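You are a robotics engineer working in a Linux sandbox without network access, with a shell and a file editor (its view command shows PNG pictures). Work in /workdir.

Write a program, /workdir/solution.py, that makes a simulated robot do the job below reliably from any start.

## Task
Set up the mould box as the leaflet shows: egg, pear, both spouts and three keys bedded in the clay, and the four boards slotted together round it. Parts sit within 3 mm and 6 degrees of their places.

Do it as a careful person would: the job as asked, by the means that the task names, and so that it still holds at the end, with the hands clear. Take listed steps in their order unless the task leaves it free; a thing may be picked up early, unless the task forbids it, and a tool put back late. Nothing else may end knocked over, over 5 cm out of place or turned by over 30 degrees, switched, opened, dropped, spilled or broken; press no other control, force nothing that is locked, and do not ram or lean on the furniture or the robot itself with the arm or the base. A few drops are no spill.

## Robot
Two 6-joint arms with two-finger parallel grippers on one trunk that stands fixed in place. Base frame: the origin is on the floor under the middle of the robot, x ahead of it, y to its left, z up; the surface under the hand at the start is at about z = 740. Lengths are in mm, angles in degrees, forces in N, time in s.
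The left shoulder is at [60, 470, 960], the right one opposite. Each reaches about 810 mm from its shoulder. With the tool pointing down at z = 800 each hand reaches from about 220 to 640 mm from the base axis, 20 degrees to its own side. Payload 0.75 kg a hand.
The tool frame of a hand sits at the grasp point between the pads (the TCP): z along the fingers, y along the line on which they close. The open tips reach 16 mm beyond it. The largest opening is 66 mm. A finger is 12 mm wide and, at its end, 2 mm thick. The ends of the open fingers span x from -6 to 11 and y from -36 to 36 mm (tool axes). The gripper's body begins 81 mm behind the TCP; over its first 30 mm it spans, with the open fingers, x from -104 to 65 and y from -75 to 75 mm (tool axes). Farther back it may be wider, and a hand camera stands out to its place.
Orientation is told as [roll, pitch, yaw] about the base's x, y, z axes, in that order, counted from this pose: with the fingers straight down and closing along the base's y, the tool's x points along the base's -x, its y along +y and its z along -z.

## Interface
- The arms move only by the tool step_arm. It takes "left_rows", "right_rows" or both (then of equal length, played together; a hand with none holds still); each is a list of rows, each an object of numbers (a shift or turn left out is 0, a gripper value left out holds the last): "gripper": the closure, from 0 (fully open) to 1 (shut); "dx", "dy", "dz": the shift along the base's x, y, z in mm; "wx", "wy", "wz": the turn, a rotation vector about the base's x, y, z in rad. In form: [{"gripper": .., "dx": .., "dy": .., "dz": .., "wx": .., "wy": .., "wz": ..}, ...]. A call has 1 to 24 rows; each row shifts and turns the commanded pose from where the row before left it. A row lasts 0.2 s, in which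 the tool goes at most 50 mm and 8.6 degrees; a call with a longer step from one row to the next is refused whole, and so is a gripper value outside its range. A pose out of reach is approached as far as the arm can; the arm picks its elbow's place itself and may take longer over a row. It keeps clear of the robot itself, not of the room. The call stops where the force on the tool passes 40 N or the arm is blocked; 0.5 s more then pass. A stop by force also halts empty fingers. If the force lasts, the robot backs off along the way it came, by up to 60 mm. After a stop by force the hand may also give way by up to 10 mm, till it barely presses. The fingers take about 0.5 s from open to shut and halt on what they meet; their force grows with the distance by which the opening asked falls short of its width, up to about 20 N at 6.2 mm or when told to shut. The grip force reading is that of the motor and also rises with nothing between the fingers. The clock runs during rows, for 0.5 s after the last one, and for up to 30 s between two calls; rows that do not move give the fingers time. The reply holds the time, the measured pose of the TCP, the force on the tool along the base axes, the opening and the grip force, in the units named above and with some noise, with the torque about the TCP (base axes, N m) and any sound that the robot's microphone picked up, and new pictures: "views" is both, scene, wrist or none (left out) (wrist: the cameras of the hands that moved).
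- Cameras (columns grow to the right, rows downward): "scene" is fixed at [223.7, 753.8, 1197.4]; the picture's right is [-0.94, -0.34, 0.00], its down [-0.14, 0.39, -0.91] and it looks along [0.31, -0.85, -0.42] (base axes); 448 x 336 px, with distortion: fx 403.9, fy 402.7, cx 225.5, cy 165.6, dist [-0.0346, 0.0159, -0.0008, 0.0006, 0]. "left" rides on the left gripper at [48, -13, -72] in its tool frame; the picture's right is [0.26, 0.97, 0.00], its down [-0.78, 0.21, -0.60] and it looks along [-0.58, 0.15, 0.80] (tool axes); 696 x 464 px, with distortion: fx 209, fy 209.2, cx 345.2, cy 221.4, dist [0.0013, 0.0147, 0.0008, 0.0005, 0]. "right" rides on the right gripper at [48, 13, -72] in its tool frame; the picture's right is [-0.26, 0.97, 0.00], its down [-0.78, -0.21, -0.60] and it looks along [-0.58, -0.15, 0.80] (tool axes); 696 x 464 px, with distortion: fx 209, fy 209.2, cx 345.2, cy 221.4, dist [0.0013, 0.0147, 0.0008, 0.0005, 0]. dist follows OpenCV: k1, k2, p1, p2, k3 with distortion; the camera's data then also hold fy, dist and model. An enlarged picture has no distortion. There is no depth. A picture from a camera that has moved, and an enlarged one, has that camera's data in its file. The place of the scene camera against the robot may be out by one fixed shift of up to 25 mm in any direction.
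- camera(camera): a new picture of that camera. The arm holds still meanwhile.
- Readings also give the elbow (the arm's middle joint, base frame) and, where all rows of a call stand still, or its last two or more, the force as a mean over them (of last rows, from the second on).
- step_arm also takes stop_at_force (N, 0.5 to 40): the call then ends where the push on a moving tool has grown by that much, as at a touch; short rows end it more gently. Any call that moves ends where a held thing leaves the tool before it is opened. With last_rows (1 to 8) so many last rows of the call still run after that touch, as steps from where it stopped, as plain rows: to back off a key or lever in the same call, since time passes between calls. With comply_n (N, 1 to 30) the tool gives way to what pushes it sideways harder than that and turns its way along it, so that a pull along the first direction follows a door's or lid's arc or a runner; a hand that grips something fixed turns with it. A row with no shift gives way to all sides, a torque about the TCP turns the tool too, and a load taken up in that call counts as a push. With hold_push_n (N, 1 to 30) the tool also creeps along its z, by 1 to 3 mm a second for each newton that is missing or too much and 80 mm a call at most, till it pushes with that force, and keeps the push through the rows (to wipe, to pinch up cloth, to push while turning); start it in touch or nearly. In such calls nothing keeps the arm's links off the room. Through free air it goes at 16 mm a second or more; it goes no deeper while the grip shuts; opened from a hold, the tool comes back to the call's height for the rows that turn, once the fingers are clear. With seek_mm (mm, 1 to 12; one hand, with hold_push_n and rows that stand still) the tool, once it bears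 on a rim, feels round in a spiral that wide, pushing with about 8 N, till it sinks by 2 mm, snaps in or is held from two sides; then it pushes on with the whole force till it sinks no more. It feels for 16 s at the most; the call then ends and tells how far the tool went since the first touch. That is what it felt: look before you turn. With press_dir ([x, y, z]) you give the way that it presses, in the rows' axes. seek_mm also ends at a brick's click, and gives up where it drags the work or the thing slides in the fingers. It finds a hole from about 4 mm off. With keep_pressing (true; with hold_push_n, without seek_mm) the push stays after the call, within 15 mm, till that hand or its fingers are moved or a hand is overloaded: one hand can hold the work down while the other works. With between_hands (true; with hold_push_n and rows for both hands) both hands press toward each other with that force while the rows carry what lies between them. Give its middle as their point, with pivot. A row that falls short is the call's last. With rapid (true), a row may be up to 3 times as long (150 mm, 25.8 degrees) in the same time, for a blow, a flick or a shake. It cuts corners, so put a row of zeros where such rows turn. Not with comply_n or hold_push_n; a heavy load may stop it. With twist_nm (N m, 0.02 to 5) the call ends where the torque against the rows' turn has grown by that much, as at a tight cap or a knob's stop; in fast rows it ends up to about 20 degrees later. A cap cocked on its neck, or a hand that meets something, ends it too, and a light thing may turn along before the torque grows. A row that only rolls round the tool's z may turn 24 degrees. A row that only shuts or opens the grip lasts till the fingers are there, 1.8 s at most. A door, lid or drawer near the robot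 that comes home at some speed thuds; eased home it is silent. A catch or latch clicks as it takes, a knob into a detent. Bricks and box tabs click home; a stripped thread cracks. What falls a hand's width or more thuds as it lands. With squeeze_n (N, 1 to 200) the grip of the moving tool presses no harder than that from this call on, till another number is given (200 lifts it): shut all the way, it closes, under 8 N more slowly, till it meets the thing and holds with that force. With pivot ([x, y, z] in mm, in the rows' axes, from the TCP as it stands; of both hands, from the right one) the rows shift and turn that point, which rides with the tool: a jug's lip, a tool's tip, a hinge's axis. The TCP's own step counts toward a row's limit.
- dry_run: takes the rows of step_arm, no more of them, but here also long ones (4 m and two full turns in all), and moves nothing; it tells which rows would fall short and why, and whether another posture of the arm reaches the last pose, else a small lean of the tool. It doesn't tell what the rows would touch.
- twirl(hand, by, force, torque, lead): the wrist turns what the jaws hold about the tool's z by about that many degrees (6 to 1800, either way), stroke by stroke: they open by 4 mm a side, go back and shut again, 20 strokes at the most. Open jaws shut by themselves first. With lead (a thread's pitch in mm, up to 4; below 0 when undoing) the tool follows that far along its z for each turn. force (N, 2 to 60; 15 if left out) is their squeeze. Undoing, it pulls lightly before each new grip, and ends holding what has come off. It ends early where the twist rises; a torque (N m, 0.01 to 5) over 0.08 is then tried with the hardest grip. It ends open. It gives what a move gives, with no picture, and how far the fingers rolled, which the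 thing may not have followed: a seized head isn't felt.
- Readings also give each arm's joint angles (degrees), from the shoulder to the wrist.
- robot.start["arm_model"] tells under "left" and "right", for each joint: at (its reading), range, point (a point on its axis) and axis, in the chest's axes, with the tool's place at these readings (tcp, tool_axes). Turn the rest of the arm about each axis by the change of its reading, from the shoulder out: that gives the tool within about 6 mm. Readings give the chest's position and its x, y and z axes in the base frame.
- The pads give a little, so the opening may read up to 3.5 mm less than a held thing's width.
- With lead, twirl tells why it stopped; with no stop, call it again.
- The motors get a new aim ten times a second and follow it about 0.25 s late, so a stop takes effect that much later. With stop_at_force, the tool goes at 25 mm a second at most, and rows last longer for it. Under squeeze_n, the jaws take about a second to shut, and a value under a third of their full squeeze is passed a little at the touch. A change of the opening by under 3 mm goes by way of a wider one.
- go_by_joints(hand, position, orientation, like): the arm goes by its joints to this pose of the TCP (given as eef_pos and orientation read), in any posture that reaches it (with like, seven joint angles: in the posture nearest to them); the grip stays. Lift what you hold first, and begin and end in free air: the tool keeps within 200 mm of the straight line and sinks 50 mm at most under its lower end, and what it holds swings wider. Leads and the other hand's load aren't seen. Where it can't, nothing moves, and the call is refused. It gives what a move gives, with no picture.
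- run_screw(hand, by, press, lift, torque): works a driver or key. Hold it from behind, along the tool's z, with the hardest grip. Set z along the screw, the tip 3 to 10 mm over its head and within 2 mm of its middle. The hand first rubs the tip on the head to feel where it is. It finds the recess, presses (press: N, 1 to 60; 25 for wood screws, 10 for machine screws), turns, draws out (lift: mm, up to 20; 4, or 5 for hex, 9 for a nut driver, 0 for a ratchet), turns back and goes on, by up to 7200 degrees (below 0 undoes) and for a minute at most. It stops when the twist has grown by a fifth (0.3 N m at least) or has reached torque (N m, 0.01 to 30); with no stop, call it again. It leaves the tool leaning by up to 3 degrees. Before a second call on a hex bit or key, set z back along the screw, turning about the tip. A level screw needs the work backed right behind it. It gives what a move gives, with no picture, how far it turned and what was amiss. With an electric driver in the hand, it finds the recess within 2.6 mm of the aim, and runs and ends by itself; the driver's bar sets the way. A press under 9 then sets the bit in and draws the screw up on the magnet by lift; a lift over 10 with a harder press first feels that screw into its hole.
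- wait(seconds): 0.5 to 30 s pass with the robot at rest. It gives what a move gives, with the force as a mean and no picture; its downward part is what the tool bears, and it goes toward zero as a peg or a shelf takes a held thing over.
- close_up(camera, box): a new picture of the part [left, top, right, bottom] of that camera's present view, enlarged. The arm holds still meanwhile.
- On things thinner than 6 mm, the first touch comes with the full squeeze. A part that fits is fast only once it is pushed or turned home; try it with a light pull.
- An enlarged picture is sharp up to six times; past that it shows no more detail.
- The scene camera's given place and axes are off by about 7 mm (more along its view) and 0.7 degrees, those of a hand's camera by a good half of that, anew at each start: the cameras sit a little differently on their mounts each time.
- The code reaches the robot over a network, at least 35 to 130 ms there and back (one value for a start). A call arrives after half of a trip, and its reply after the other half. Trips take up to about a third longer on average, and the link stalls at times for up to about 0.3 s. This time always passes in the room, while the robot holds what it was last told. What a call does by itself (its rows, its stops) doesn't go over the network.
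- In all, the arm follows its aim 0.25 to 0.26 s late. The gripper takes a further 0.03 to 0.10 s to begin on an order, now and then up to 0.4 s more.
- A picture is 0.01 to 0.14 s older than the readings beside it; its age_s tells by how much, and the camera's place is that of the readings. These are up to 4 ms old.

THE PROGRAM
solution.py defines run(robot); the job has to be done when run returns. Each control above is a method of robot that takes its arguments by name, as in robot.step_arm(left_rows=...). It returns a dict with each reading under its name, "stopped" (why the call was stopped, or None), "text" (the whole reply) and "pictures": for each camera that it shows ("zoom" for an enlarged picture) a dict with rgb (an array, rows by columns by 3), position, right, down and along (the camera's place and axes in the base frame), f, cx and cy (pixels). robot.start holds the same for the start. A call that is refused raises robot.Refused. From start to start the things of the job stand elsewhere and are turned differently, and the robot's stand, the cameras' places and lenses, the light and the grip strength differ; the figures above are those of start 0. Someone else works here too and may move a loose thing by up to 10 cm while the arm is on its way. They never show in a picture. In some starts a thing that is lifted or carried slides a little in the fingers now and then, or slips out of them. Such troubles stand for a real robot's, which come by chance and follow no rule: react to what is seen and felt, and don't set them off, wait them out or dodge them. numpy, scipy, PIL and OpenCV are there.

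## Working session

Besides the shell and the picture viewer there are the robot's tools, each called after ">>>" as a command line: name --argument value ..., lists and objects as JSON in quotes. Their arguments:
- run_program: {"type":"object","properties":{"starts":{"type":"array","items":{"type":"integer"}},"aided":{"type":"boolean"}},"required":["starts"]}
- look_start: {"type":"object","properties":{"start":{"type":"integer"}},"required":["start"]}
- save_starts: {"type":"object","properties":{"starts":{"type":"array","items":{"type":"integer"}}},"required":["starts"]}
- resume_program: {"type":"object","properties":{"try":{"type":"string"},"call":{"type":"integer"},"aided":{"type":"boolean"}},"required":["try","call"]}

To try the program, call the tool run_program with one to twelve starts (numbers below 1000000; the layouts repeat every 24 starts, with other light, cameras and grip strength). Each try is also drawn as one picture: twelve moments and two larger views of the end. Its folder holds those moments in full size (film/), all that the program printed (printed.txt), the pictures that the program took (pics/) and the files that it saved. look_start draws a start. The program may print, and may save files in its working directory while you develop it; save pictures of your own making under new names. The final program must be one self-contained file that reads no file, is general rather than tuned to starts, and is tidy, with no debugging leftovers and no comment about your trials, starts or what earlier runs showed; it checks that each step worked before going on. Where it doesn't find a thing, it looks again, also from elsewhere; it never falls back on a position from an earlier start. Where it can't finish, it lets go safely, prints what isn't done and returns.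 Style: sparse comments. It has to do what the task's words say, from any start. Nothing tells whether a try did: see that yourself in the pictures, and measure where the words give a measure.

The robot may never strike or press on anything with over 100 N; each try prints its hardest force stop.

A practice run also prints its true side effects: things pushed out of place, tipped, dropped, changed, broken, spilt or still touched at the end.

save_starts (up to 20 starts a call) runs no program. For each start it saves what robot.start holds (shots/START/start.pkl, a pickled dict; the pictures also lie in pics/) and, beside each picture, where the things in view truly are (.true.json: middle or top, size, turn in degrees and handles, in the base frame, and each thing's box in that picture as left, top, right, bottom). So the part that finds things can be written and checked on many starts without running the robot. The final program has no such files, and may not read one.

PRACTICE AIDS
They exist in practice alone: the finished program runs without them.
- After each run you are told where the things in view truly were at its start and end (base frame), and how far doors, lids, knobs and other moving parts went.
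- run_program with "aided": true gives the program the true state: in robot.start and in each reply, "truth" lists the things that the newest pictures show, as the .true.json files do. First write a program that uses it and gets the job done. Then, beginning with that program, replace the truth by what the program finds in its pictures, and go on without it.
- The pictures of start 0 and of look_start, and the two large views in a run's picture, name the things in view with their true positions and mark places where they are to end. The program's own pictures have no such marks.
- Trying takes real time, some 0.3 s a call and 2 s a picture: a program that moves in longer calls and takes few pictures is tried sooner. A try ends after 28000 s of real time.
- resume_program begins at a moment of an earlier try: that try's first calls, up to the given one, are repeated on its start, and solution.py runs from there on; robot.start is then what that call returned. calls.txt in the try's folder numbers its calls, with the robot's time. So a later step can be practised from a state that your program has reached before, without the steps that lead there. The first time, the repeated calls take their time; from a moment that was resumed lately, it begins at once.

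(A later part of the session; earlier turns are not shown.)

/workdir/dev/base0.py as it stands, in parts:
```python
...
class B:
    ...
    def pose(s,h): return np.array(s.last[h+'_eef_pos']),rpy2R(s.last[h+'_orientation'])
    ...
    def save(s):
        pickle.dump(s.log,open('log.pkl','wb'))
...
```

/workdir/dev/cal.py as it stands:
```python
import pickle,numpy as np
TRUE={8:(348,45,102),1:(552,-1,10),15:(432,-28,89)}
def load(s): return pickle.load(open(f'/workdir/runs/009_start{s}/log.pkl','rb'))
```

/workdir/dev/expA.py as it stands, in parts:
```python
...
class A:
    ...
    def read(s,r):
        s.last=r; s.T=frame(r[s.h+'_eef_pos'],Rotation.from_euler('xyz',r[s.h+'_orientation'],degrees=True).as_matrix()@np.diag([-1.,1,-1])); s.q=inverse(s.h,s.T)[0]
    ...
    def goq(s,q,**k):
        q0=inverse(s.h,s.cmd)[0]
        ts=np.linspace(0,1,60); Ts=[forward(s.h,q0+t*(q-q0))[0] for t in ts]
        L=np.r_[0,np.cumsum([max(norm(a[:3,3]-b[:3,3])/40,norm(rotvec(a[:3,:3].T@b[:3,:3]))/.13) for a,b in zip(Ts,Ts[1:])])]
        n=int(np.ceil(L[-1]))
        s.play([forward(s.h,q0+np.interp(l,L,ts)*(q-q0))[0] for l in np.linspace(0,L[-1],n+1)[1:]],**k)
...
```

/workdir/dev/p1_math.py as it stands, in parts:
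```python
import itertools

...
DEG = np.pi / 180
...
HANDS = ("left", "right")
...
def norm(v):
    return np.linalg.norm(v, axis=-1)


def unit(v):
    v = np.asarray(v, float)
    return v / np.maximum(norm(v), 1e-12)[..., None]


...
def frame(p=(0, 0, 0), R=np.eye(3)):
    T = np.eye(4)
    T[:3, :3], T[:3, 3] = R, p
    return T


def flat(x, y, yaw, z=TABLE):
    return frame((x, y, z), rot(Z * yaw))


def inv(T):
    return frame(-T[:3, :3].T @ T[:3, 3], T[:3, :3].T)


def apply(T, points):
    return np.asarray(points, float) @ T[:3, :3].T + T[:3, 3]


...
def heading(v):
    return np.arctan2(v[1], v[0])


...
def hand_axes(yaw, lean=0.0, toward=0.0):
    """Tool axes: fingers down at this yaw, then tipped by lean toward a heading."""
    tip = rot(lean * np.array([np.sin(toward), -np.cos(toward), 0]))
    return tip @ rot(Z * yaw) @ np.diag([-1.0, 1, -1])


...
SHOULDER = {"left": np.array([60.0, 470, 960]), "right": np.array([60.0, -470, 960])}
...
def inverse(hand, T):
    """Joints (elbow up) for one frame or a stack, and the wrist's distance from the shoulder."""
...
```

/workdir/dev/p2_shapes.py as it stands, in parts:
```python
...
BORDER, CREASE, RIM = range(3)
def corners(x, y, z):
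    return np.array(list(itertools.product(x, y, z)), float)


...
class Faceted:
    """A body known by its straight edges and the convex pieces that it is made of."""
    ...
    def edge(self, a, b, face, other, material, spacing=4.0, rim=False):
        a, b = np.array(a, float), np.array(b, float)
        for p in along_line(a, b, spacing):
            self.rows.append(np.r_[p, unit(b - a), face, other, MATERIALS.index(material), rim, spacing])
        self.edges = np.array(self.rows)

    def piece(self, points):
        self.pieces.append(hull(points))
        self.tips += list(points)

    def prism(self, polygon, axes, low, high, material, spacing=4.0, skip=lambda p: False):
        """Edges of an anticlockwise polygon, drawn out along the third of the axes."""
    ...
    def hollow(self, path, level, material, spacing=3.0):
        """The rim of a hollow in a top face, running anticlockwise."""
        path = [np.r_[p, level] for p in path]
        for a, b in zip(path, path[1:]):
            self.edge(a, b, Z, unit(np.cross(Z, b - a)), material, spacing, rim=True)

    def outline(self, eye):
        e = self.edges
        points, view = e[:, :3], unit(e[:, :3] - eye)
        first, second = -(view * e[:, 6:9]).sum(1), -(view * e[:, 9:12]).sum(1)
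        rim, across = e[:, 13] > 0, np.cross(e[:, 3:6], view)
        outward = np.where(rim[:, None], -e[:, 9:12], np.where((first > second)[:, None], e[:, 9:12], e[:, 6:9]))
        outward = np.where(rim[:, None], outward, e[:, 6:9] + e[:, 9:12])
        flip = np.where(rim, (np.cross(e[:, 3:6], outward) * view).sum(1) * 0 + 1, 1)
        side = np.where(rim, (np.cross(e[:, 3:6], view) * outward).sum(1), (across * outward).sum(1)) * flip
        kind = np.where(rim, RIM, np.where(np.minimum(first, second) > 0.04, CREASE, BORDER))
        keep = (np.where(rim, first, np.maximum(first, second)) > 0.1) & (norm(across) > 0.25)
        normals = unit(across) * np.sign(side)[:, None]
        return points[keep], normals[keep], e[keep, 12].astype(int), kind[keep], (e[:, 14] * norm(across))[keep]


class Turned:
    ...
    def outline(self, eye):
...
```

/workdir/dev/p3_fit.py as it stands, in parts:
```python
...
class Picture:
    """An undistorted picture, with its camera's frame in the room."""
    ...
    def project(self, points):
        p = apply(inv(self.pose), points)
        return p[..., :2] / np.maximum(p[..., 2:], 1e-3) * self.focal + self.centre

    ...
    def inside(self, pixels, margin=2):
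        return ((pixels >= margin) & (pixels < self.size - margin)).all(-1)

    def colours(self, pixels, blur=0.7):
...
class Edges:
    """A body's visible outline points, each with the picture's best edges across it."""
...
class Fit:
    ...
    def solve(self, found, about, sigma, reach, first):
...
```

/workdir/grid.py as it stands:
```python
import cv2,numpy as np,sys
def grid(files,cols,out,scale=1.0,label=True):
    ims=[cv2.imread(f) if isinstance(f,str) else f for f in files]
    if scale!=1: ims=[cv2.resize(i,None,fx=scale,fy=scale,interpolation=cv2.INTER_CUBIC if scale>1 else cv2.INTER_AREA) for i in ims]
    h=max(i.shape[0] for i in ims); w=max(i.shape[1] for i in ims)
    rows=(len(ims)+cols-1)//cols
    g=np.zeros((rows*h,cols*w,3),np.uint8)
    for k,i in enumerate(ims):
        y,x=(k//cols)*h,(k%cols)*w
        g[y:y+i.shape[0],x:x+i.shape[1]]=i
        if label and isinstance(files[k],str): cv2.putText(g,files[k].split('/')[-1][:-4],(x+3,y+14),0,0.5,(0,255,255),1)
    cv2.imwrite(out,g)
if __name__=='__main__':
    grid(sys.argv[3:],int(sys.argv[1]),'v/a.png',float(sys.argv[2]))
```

View /workdir/v/a.png

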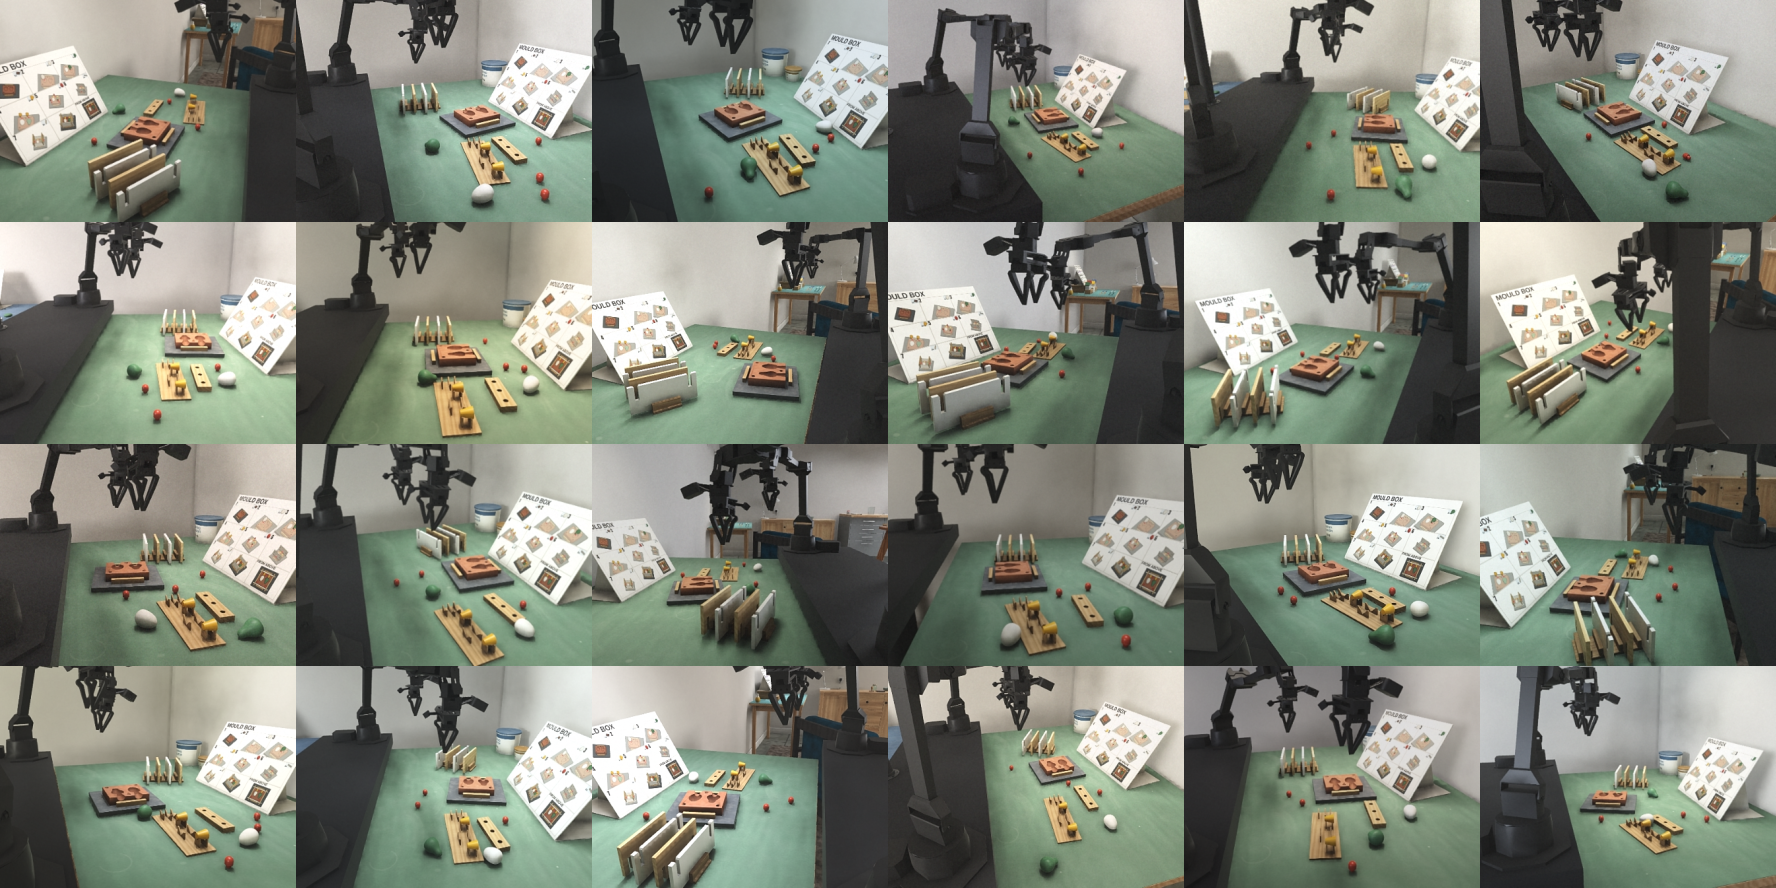

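```bash
cd /workdir && python3 - <<'E'
s=open('dev/p2_shapes.py').read()
a=s.index("        rim, across = e[:, 13]"); b=s.index("        return points[keep], normals[keep], e[keep, 12]")
s=s[:a]+'''        rim, across = e[:, 13] > 0, np.cross(e[:, 3:6], view)
        outward = np.where(rim[:, None], -e[:, 9:12], e[:, 6:9] + e[:, 9:12])
        kind = np.where(rim, RIM, np.where(np.minimum(first, second) > 0.04, CREASE, BORDER))
        keep = (np.where(rim, first, np.maximum(first, second)) > 0.1) & (norm(across) > 0.25)
        normals = unit(across) * np.sign((across * outward).sum(1))[:, None]
'''+s[b:]
s=s.replace("        self.edges = np.array(self.rows)\n","").replace("    def outline(self, eye):\n        e = self.edges\n","    @functools.cached_property\n    def edges(self):\n        return np.array(self.rows)\n\n    def outline(self, eye):\n        e = self.edges\n")
open('dev/p2_shapes.py','w').write(s)
s=open('dev/p1_math.py').read().replace("import itertools","import functools\nimport itertools"); open('dev/p1_math.py','w').write(s)
E
cat > dev/p2a_colour.py <<'E'


# ------------------------------------------------------------------ colours

# hue (degrees), saturation and value: (none below, full from, full to, none above)
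ANY = (-2, -1, 999, 1000)
COLOURS = {
    "clay": ((-8, 5, 27, 36), (0.18, 0.28, 0.72, 0.85), (0.06, 0.15, 2, 3)),
    "wood": ((24, 32, 55, 75), (0.08, 0.17, 0.68, 0.85), (0.08, 0.18, 2, 3)),
    "slate": ((170, 200, 290, 330), (-1, 0, 0.3, 0.4), (0.1, 0.2, 2, 3)),
    "white": (ANY, (-1, 0, 0.1, 0.18), (0.2, 0.32, 2, 3)),
    "red": ((-25, -10, 12, 22), (0.4, 0.58, 2, 3), (0.08, 0.18, 2, 3)),
    "yellow": ((25, 35, 56, 70), (0.45, 0.62, 2, 3), (0.1, 0.2, 2, 3)),
    "green": ((90, 110, 160, 175), (0.28, 0.4, 2, 3), (0.04, 0.1, 2, 3)),
    "black": (ANY, (-1, 0, 0.2, 0.4), (-1, 0, 0.3, 0.42)),
}
MATERIALS = list(COLOURS)


def hsv(colours):
    found = cv2.cvtColor(np.float32(colours).reshape(-1, 1, 3) / 255, cv2.COLOR_RGB2HSV).reshape(colours.shape)
    return (found[..., 0] + 30) % 360 - 30, found[..., 1], found[..., 2]


def likeness(colours, material):
    return np.prod([np.interp(v, band, (0, 1, 1, 0)) if band is not ANY else np.ones(v.shape)
                    for v, band in zip(hsv(colours), COLOURS[material])], axis=0)
E
cat > dev/lib.py <<'E'
import sys,pickle,os,time; sys.path+=['/workdir','/workdir/dev']
for _p in ('p1_math','p2a_colour','p2_shapes','p3_fit'):
    exec(compile(open(f'/workdir/dev/{_p}.py').read(),_p,'exec'))
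from grid import grid
from cal import *
np.set_printoptions(precision=2,suppress=True,linewidth=170)
def camT(p): return frame(p['position'],np.c_[p['right'],p['down'],p['along']])
def pic(p):
    T=camT(p); u,_,v=np.linalg.svd(T[:3,:3]); T[:3,:3]=u@v
    return Picture(p,T)
def draw(P,fits,im=None,s=1):
    im=P.rgb[...,::-1].clip(0,255).astype('u1').copy() if im is None else im
    if s!=1: im=cv2.resize(im,None,fx=s,fy=s,interpolation=cv2.INTER_CUBIC)
    for f in fits:
        if not hasattr(f,'detail'): continue
        pts,good=f.detail[:2]
        for uv,g in zip(P.project(pts),good):
            cv2.circle(im,(int(((uv[0]+.5)*s-.5)*4),int(((uv[1]+.5)*s-.5)*4)),5,(255,60,0) if g>.2 else (0,0,255),-1,cv2.LINE_AA,2)
    return im
def rectify(P,T,z,ext,s):
    a,b=np.meshgrid(np.arange(ext[0],ext[1],1/s),np.arange(ext[3],ext[2],-1/s))
    uv=P.project(apply(T,np.stack([a,b,0*a+z],-1))).astype('f4')
    return cv2.remap(P.rgb,uv,None,cv2.INTER_CUBIC),P.inside(uv)
E
cat > dev/t_mould.py <<'E'
from lib import *
def mould(cx=69,cy=58.5,zt=46,zb=16,by=(69.5,81),bx=50,bz=34,holes=((0,44),(55,-45.5),(-55,-45.5)),hr=6.25,sx=110,sy=100):
    m=Faceted()
    m.prism([(-sx,-sy),(sx,-sy),(sx,sy),(-sx,sy)],(X,Y,Z),0,zb,'slate',6); m.piece(corners((-sx,sx),(-sy,sy),(0,zb)))
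    m.prism([(-cx,-cy),(cx,-cy),(cx,cy),(46,cy),(15,cy),(-15,cy),(-46,cy),(-cx,cy)],(X,Y,Z),zb,zt,'clay',4,skip=lambda p:p[2]>40 and p[1]>50 and 20<abs(p[0])<40); m.piece(corners((-cx,cx),(-cy,cy),(zb,zt)))
    for a,b in (by,(-by[1],-by[0])):
        m.prism([(-bx,a),(bx,a),(bx,b),(-bx,b)],(X,Y,Z),zb,bz,'wood',4); m.piece(corners((-bx,bx),(a,b),(zb,bz)))
    for x,y in holes:
        m.hollow([(x+hr*np.cos(t),y+hr*np.sin(t)) for t in np.linspace(0,2*np.pi,13)],zt,'clay')
    return m
if __name__=='__main__':
    m=mould(); out=[]; ims=[]
    for s in (8,1,15):
        M=flat(*TRUE[s][:2],TRUE[s][2]*DEG)
        for e in load(s):
            if e[0]!='mould': continue
            P=pic(e[5]); t=time.time()
            f=Fit([P],m,M,[15,15,15,.05,.05,.05],35,about=M@frame((0,0,40)))
            out.append((s,e[1],e[2],e[3],e[4],e[5],f.pose,f.support))
            ims.append(draw(P,[f])); cv2.putText(ims[-1],'%d %.2f'%(len(ims)-1,f.support),(5,30),0,1,(0,0,0),2)
    print(np.array([o[-1] for o in out]),time.time()-t)
    pickle.dump(out,open('dev/mfits.pkl','wb'))
    o=np.argsort([o[-1] for o in out]); grid([ims[i] for i in list(o[:6])+list(o[20::12])],3,'v/a.png',.8)
E
cd dev && python3 t_mould.py 2>&1 | tail -20; cd ..
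```

```text
[0.43 0.47 0.42 0.43 0.42 0.45 0.42 0.41 0.44 0.58 0.45 0.51 0.42 0.5  0.46 0.4  0.44 0.53 0.51 0.5  0.38 0.49 0.42 0.33 0.5  0.4  0.46 0.48 0.66 0.67 0.79 0.76 0.72
 0.63 0.65 0.76 0.84 0.68 0.74 0.72 0.76 0.65 0.68 0.81 0.75 0.91 0.65 0.78 0.57 0.59 0.69 0.77 0.75 0.72 0.5  0.7  0.64 0.53 0.7  0.6  0.76 0.76 0.7  0.72 0.62 0.72
 0.66 0.77 0.57 0.62 0.43 0.36 0.39 0.54 0.6  0.36 0.48 0.4  0.57 0.59 0.57 0.3  0.49 0.49] 0.12938332557678223
Traceback (most recent call last):
  File "/workdir/dev/t_mould.py", line 22, in <module>
    pickle.dump(out,open('dev/mfits.pkl','wb'))
                    ~~~~^^^^^^^^^^^^^^^^^^^^^^
FileNotFoundError: [Errno 2] No such file or directory: 'dev/mfits.pkl'
```

```bash
cd /workdir && python3 dev/t_mould.py >/dev/null
```

```text
(no output)
```

View /workdir/v/a.png

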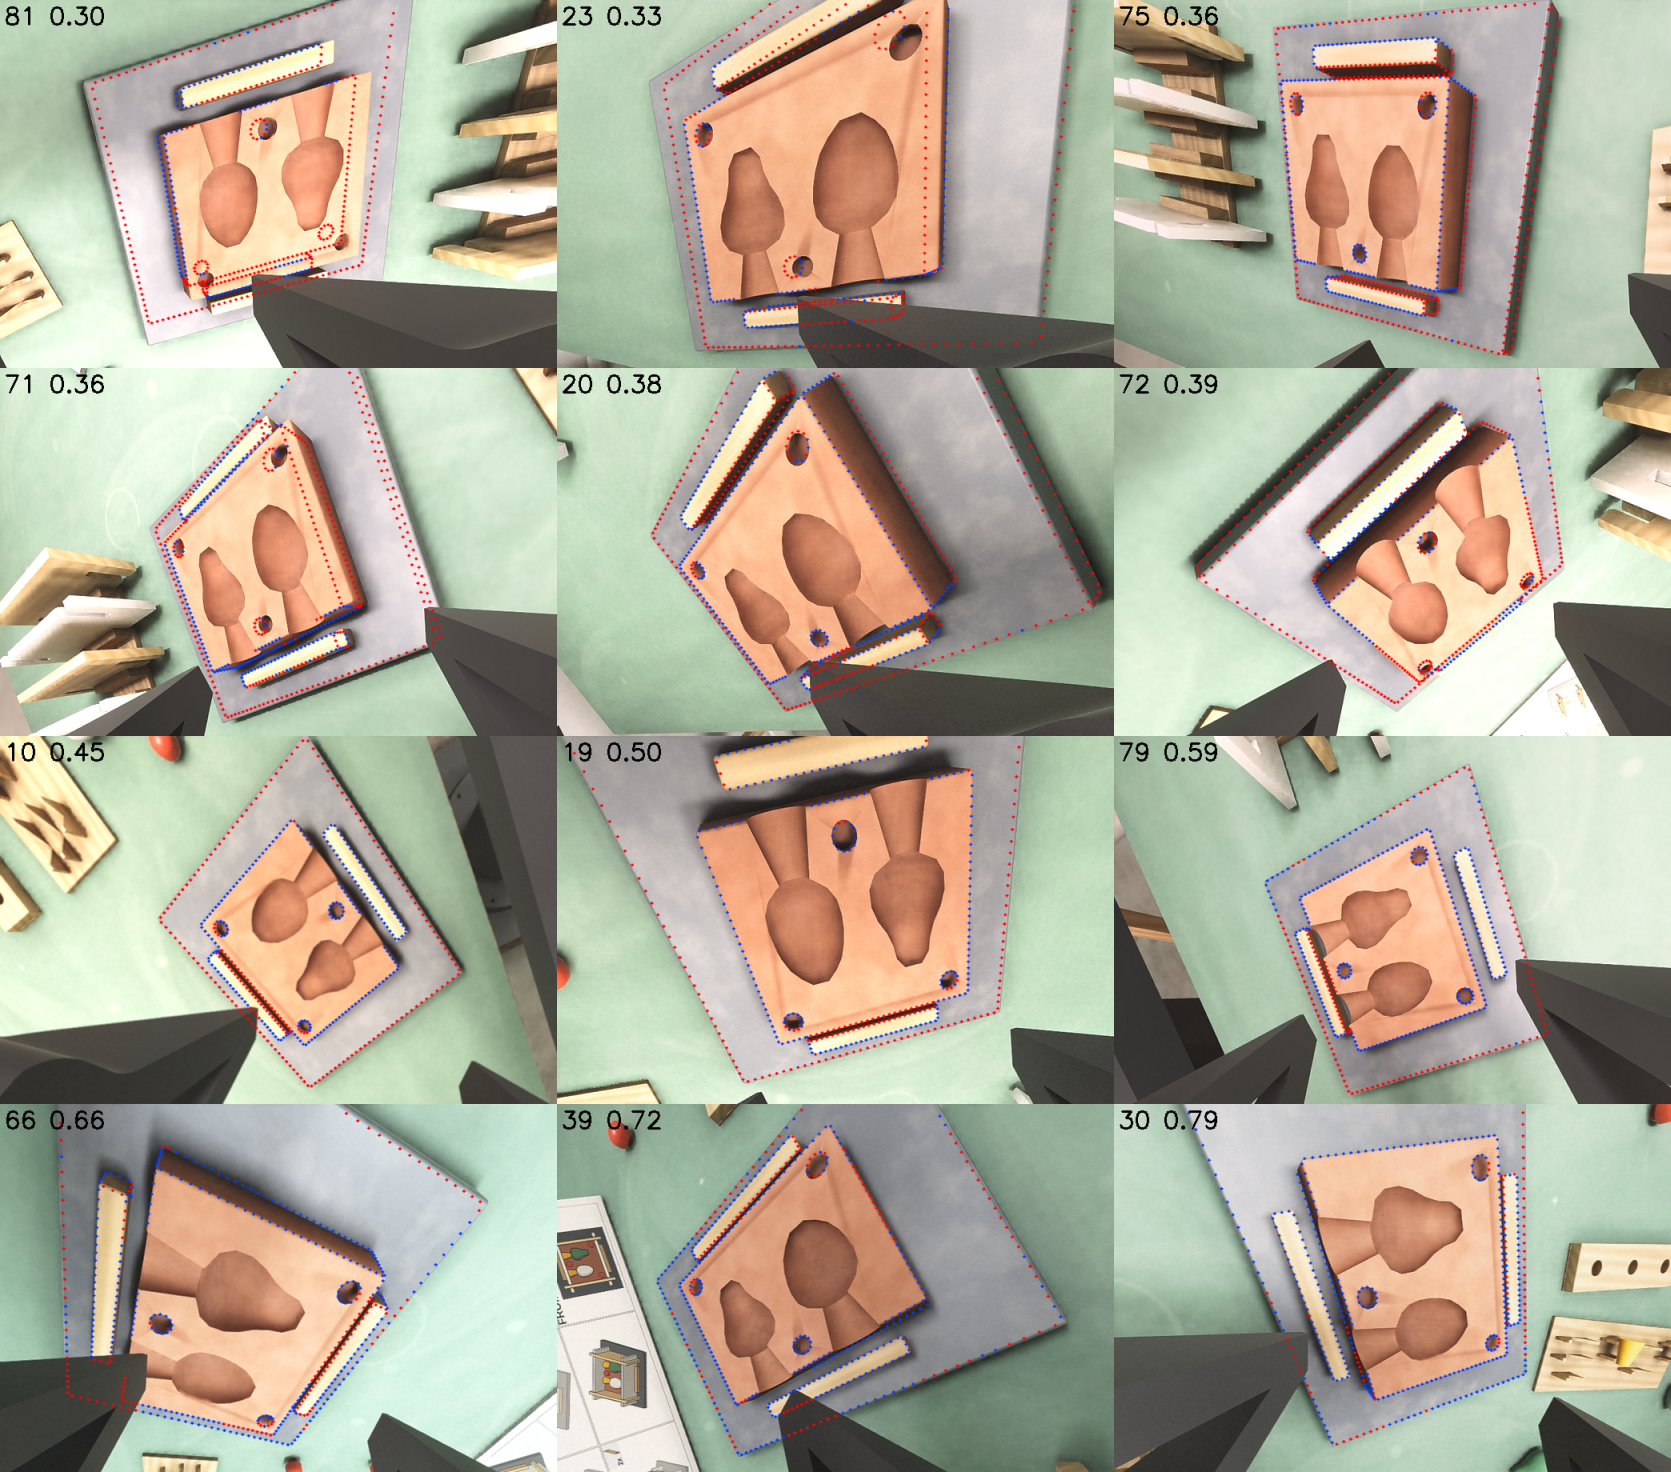

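```bash
cd /workdir && python3 - <<'E'
import pickle
s=pickle.load(open('shots/0/start.pkl','rb'))
for h in ('left','right'): print([j['range'] for j in s['arm_model'][h]['joints']] if 'joints' in s['arm_model'][h] else s['arm_model'][h])
E
cat > dev/exp_survey.py <<'E'
def run(robot):
    log=[]; out=[('start',robot.start)]
    arms={h:A(robot,h,log) for h in HANDS}
    park={h:frame((260,s*480,1080),hand_axes(0)) for h,s in (('left',1),('right',-1))}
    truth=robot.start['truth']
    try:
        arms['left'].goq(inverse('left',park['left'])[0])
        for h,s in (('right',-1),('left',1)):
            a=arms[h]
            for x,y,z,yaw,lean in ((330,90,1040,0,0),(470,170,1020,0,10),(500,380,1020,0,0),(330,380,1040,0,0)):
                T=frame((x,s*y,z),hand_axes(yaw*DEG,lean*DEG,-s*90*DEG))
                q,span=inverse(h,T); a.goq(q,pad=2,views='wrist')
                out.append(('wide',h,a.q,a.T,a.last['pictures'][h],a.last['truth']))
            if h=='right':
                for t in truth:
                    if t['name'] in ('clay egg','clay pear') or (t['name'] in('mould key','pouring spout') and np.random.rand()<.4):
                        c=np.array(t['centre']); d=c-SHOULDER[h]; 
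                        if norm(d[:2])>700: continue
                        lean=np.arcsin(np.clip((norm(d[:2])-540)/250,0,1))
                        R=hand_axes(heading(d)+np.random.choice([-150,-60,0,60,150])*DEG,lean,heading(d))
                        T=frame(c-R[:,2]*75,R); q,span=inverse(h,T)
                        if span>595: continue
                        a.goq(inverse(h,frame(T[:3,3]-unit(d*[1,1,0])*30+Z*100,R))[0]); a.goq(q,pad=2)
                        out.append(('part',h,a.q,a.T,robot.close_up(camera=h,box=[230,50,490,222])['pictures']['zoom'],t))
                        a.goq(inverse(h,frame(T[:3,3]-unit(d*[1,1,0])*30+Z*100,R))[0])
            else:
                t=[t for t in truth if t['name']=='board rack'][0]; c=np.array(t['centre']); d=c-SHOULDER[h]
                lean=np.arcsin(np.clip((norm(d[:2])-500)/250,0,1))
                for yaw in (0,90):
                    R=hand_axes((t['yaw']+90+yaw)*DEG,lean,heading(d)); T=frame(c+Z*70-R[:,2]*90,R); q,span=inverse(h,T)
                    if span>595: continue
                    a.goq(q,pad=2)
                    out.append(('rack',h,a.q,a.T,robot.close_up(camera=h,box=[130,0,560,285])['pictures']['zoom'],t))
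            a.goq(inverse(h,park[h])[0])
    finally:
        pickle.dump(out,open('log.pkl','wb'))
E
cat dev/p1_math.py dev/expA.py dev/exp_survey.py > solution.py
cat > dev/t_bundle.py <<'E'
from lib import *
import t_mould
COLOURS['slate']=(ANY,(-1,0,.2,.3),(.1,.2,2,3))
_l=likeness
def likeness2(c,m):
    if m!='slate': return _l(c,m)
    g=(c[...,1]-(c[...,0]+c[...,2])/2)/(c.max(-1)+10)
    return _l(c,m)*np.interp(g,(.03,.09),(1,0))
import lib; lib.likeness=likeness2
from scipy.spatial import cKDTree
names='cx cy zt zb by0 by1 bx bz h0y h1x h1y hr'.split()
def mk(t): return t_mould.mould(t[0],t[1],t[2],t[3],(t[4],t[5]),t[6],t[7],((0,t[8]),(t[9],t[10]),(-t[9],t[10])),t[11])
th=np.array([69,58.5,46,16,69.5,81,50,34,44,55,-45.5,6.25])
D=[list(o) for o in pickle.load(open('dev/mfits.pkl','rb'))]
Ps=[pic(o[5]) for o in D]
for it in range(4):
    m=mk(th); dP=np.stack([(mk(th+1e-4*np.eye(len(th))[k]).edges[:,:3]-m.edges[:,:3])/1e-4 for k in range(len(th))],-1); tree=cKDTree(m.edges[:,:3])
    H=np.eye(len(th))*1e-3; g=np.zeros(len(th))
    for o,P in zip(D,Ps):
        f=Fit([P],m,o[6],[3,3,3,.02,.02,.02],6,about=o[6]@frame((0,0,40))); o[6],o[7]=f.pose,f.support; P.blurred={}
        if f.support<.55: continue
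        e=Edges(P,m,f.pose,2,()); p=apply(inv(f.pose),e.points); n=e.normals@f.pose[:3,:3]
        w=e.score*np.exp(-.5*(e.offset/.8)**2); k=w.argmax(1); r=e.offset[np.arange(len(k)),k]; w=w.max(1)*(e.kind!=CREASE)+.3*w.max(1)*(e.kind==CREASE)
        w=w*(p[:,2]>17)+w*(p[:,2]<17)*(np.abs(p[:,:2]).max(1)>95)*(p[:,2]>12)+.05*w
        Jp=np.c_[n,np.cross(p,n)]; Jt=np.einsum('ni,nik->nk',n,dP[tree.query(p)[1]])
        A=Jp.T@(w[:,None]*Jp); B=Jp.T@(w[:,None]*Jt); K=np.linalg.solve(A,B)
        H+=Jt.T@(w[:,None]*Jt)-B.T@K; g+=Jt.T@(w*r)-K.T@(Jp.T@(w*r))
    H[2,2]+=1e6
    th=th+np.linalg.solve(H,g); print(dict(zip(names,np.round(th,2).tolist())),np.median([o[7] for o in D]))
pickle.dump(D,open('dev/mfits2.pkl','wb'))
st=[]
for o,P in zip(D,Ps):
    if o[7]>.62:
        im,ok=rectify(P,o[6],46,(-80,80,-66,66),10); im=im.mean(-1); im=im/np.median(im[100:-100,150:-150]); st.append((np.where(ok,im,np.nan)).astype('f2'))
med=np.concatenate([np.nanmedian(np.array([s[i:i+120] for s in st],'f4'),0) for i in range(0,1320,120)]); np.save('dev/clay_med.npy',med)
im=cv2.cvtColor((np.clip(med,0,1.25)*200).astype('u1'),cv2.COLOR_GRAY2BGR)
for x in range(-80,80,10): cv2.line(im,((x+80)*10,0),((x+80)*10,1320),(0,160,255),1); cv2.putText(im,str(x),((x+80)*10+2,12),0,.45,(255,0,0))
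for y in range(-60,70,10): cv2.line(im,(0,(66-y)*10),(1600,(66-y)*10),(0,160,255),1); cv2.putText(im,str(y),(2,(66-y)*10-2),0,.45,(255,0,0))
cv2.imwrite('v/a.png',im); print(len(st))
E
python3 dev/t_bundle.py
```

```text
{'at': [61.21, 22.51, 0.0, 56.96, 0.09, 101.85, 60.92], 'range': [[-175.0, 175.0], [-104.0, 70.0], [0.0, 0.0], [2.0, 178.0], [-175.0, 175.0], [-105.0, 126.0], [-175.0, 175.0]], 'point': [[60.0, 470.0, -48.0], [60.0, 470.0, 0.0], [60.0, 470.0, 0.0], [141.8, 321.1, 254.4], [236.5, 148.8, 290.9], [283.8, 62.7, 309.2], [282.5, 64.7, 204.5]], 'axis': [[0.0, 0.0, -1.0], [0.8764, 0.4816, 0.0], [0.0, 0.0, 0.0], [0.8764, 0.4816, 0.0], [-0.4735, 0.8616, -0.1828], [0.8765, 0.4813, -0.0016], [0.0125, -0.0193, 0.9997]], 'slides': [False, False, False, False, False, False, False], 'tcp': [281.4, 66.5, 109.5], 'tool_axes': [[-0.9999, 0.0045, 0.0118], [0.0047, 0.9998, 0.0192], [-0.0117, 0.0193, -0.9997]]}
{'at': [50.46, 9.1, 0.0, 73.85, -0.03, 98.22, 50.18], 'range': [[-175.0, 175.0], [-104.0, 70.0], [0.0, 0.0], [2.0, 178.0], [-175.0, 175.0], [-105.0, 126.0], [-175.0, 175.0]], 'point': [[60.0, -470.0, -48.0], [60.0, -470.0, 0.0], [60.0, -470.0, 0.0], [127.6, -388.1, 286.8], [254.0, -235.0, 311.4], [317.2, -158.5, 323.6], [315.9, -160.2, 218.9]], 'axis': [[0.0, 0.0, 1.0], [-0.7711, 0.6367, 0.0], [0.0, 0.0, 0.0], [-0.7711, 0.6367, 0.0], [0.6319, 0.7653, 0.1228], [-0.7711, 0.6367, -0.0006], [-0.0126, -0.0162, -0.9998]], 'slides': [False, False, False, False, False, False, False], 'tcp': [314.8, -161.7, 123.9], 'tool_axes': [[-0.9999, -0.0038, 0.0118], [-0.004, 0.9999, -0.0161], [-0.0118, -0.0162, -0.9998]]}Traceback (most recent call last):
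  File "/workdir/dev/t_bundle.py", line 17, in <module>
    m=mk(th); dP=np.stack([(mk(th+1e-4*np.eye(len(th))[k]).edges[:,:3]-m.edges[:,:3])/1e-4 for k in range(len(th))],-1); tree=cKDTree(m.edges[:,:3])
                            ~~~~~~~~~~~~~~~~~~~~~~~~~~~~~~~~~~~~~~~~~~^~~~~~~~~~~~~~
ValueError: operands could not be broadcast together with shapes (858,3) (856,3) 
```

View /workdir/v/a.png

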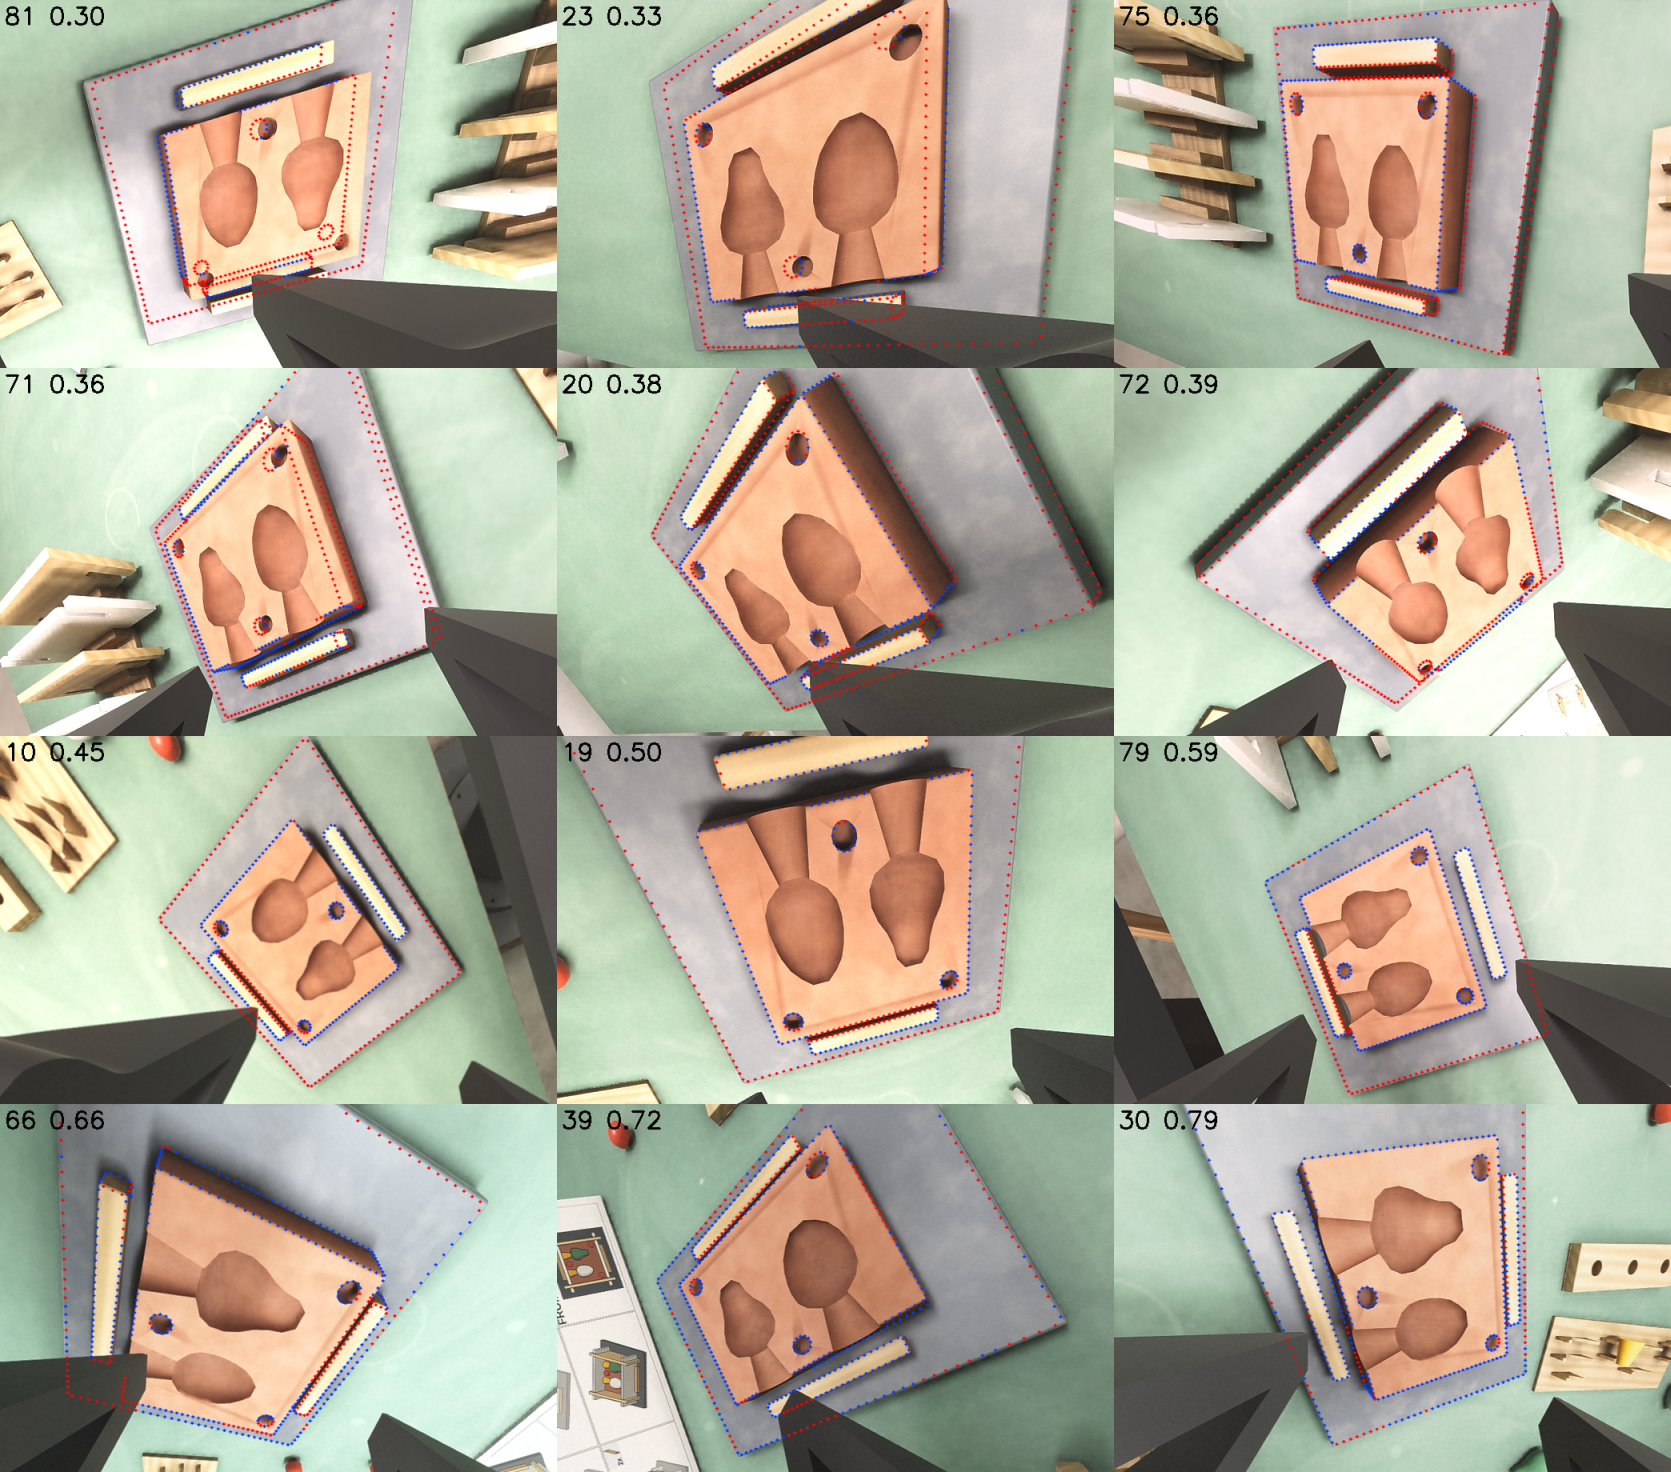

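```bash
cd /workdir && sed -i 's/th=np.array(\[69,58.5,46,16,69.5,81,50,34,44,55,-45.5,6.25\])/th=np.array([69.03,58.51,46,16.02,69.52,81.01,50.03,34.07,44,55,-45.5,6.25])/' dev/t_bundle.py && python3 dev/t_bundle.py 2>&1 | tail
```

```text
{'cx': 68.51, 'cy': 58.54, 'zt': 46.0, 'zb': 17.43, 'by0': 69.0, 'by1': 80.8, 'bx': 50.15, 'bz': 33.86, 'h0y': 44.41, 'h1x': 54.63, 'h1y': -44.67, 'hr': 6.21} 0.7082444406794105
{'cx': 68.42, 'cy': 58.46, 'zt': 46.0, 'zb': 17.99, 'by0': 68.93, 'by1': 80.73, 'bx': 50.22, 'bz': 33.79, 'h0y': 44.47, 'h1x': 54.54, 'h1y': -44.42, 'hr': 6.19} 0.8139676317747573
{'cx': 68.36, 'cy': 58.38, 'zt': 46.0, 'zb': 18.19, 'by0': 68.86, 'by1': 80.64, 'bx': 50.18, 'bz': 33.82, 'h0y': 44.43, 'h1x': 54.47, 'h1y': -44.33, 'hr': 6.18} 0.8244629250864621
{'cx': 68.32, 'cy': 58.32, 'zt': 46.0, 'zb': 18.26, 'by0': 68.8, 'by1': 80.57, 'bx': 50.15, 'bz': 33.85, 'h0y': 44.39, 'h1x': 54.43, 'h1y': -44.29, 'hr': 6.17} 0.8272639389721101
83
```

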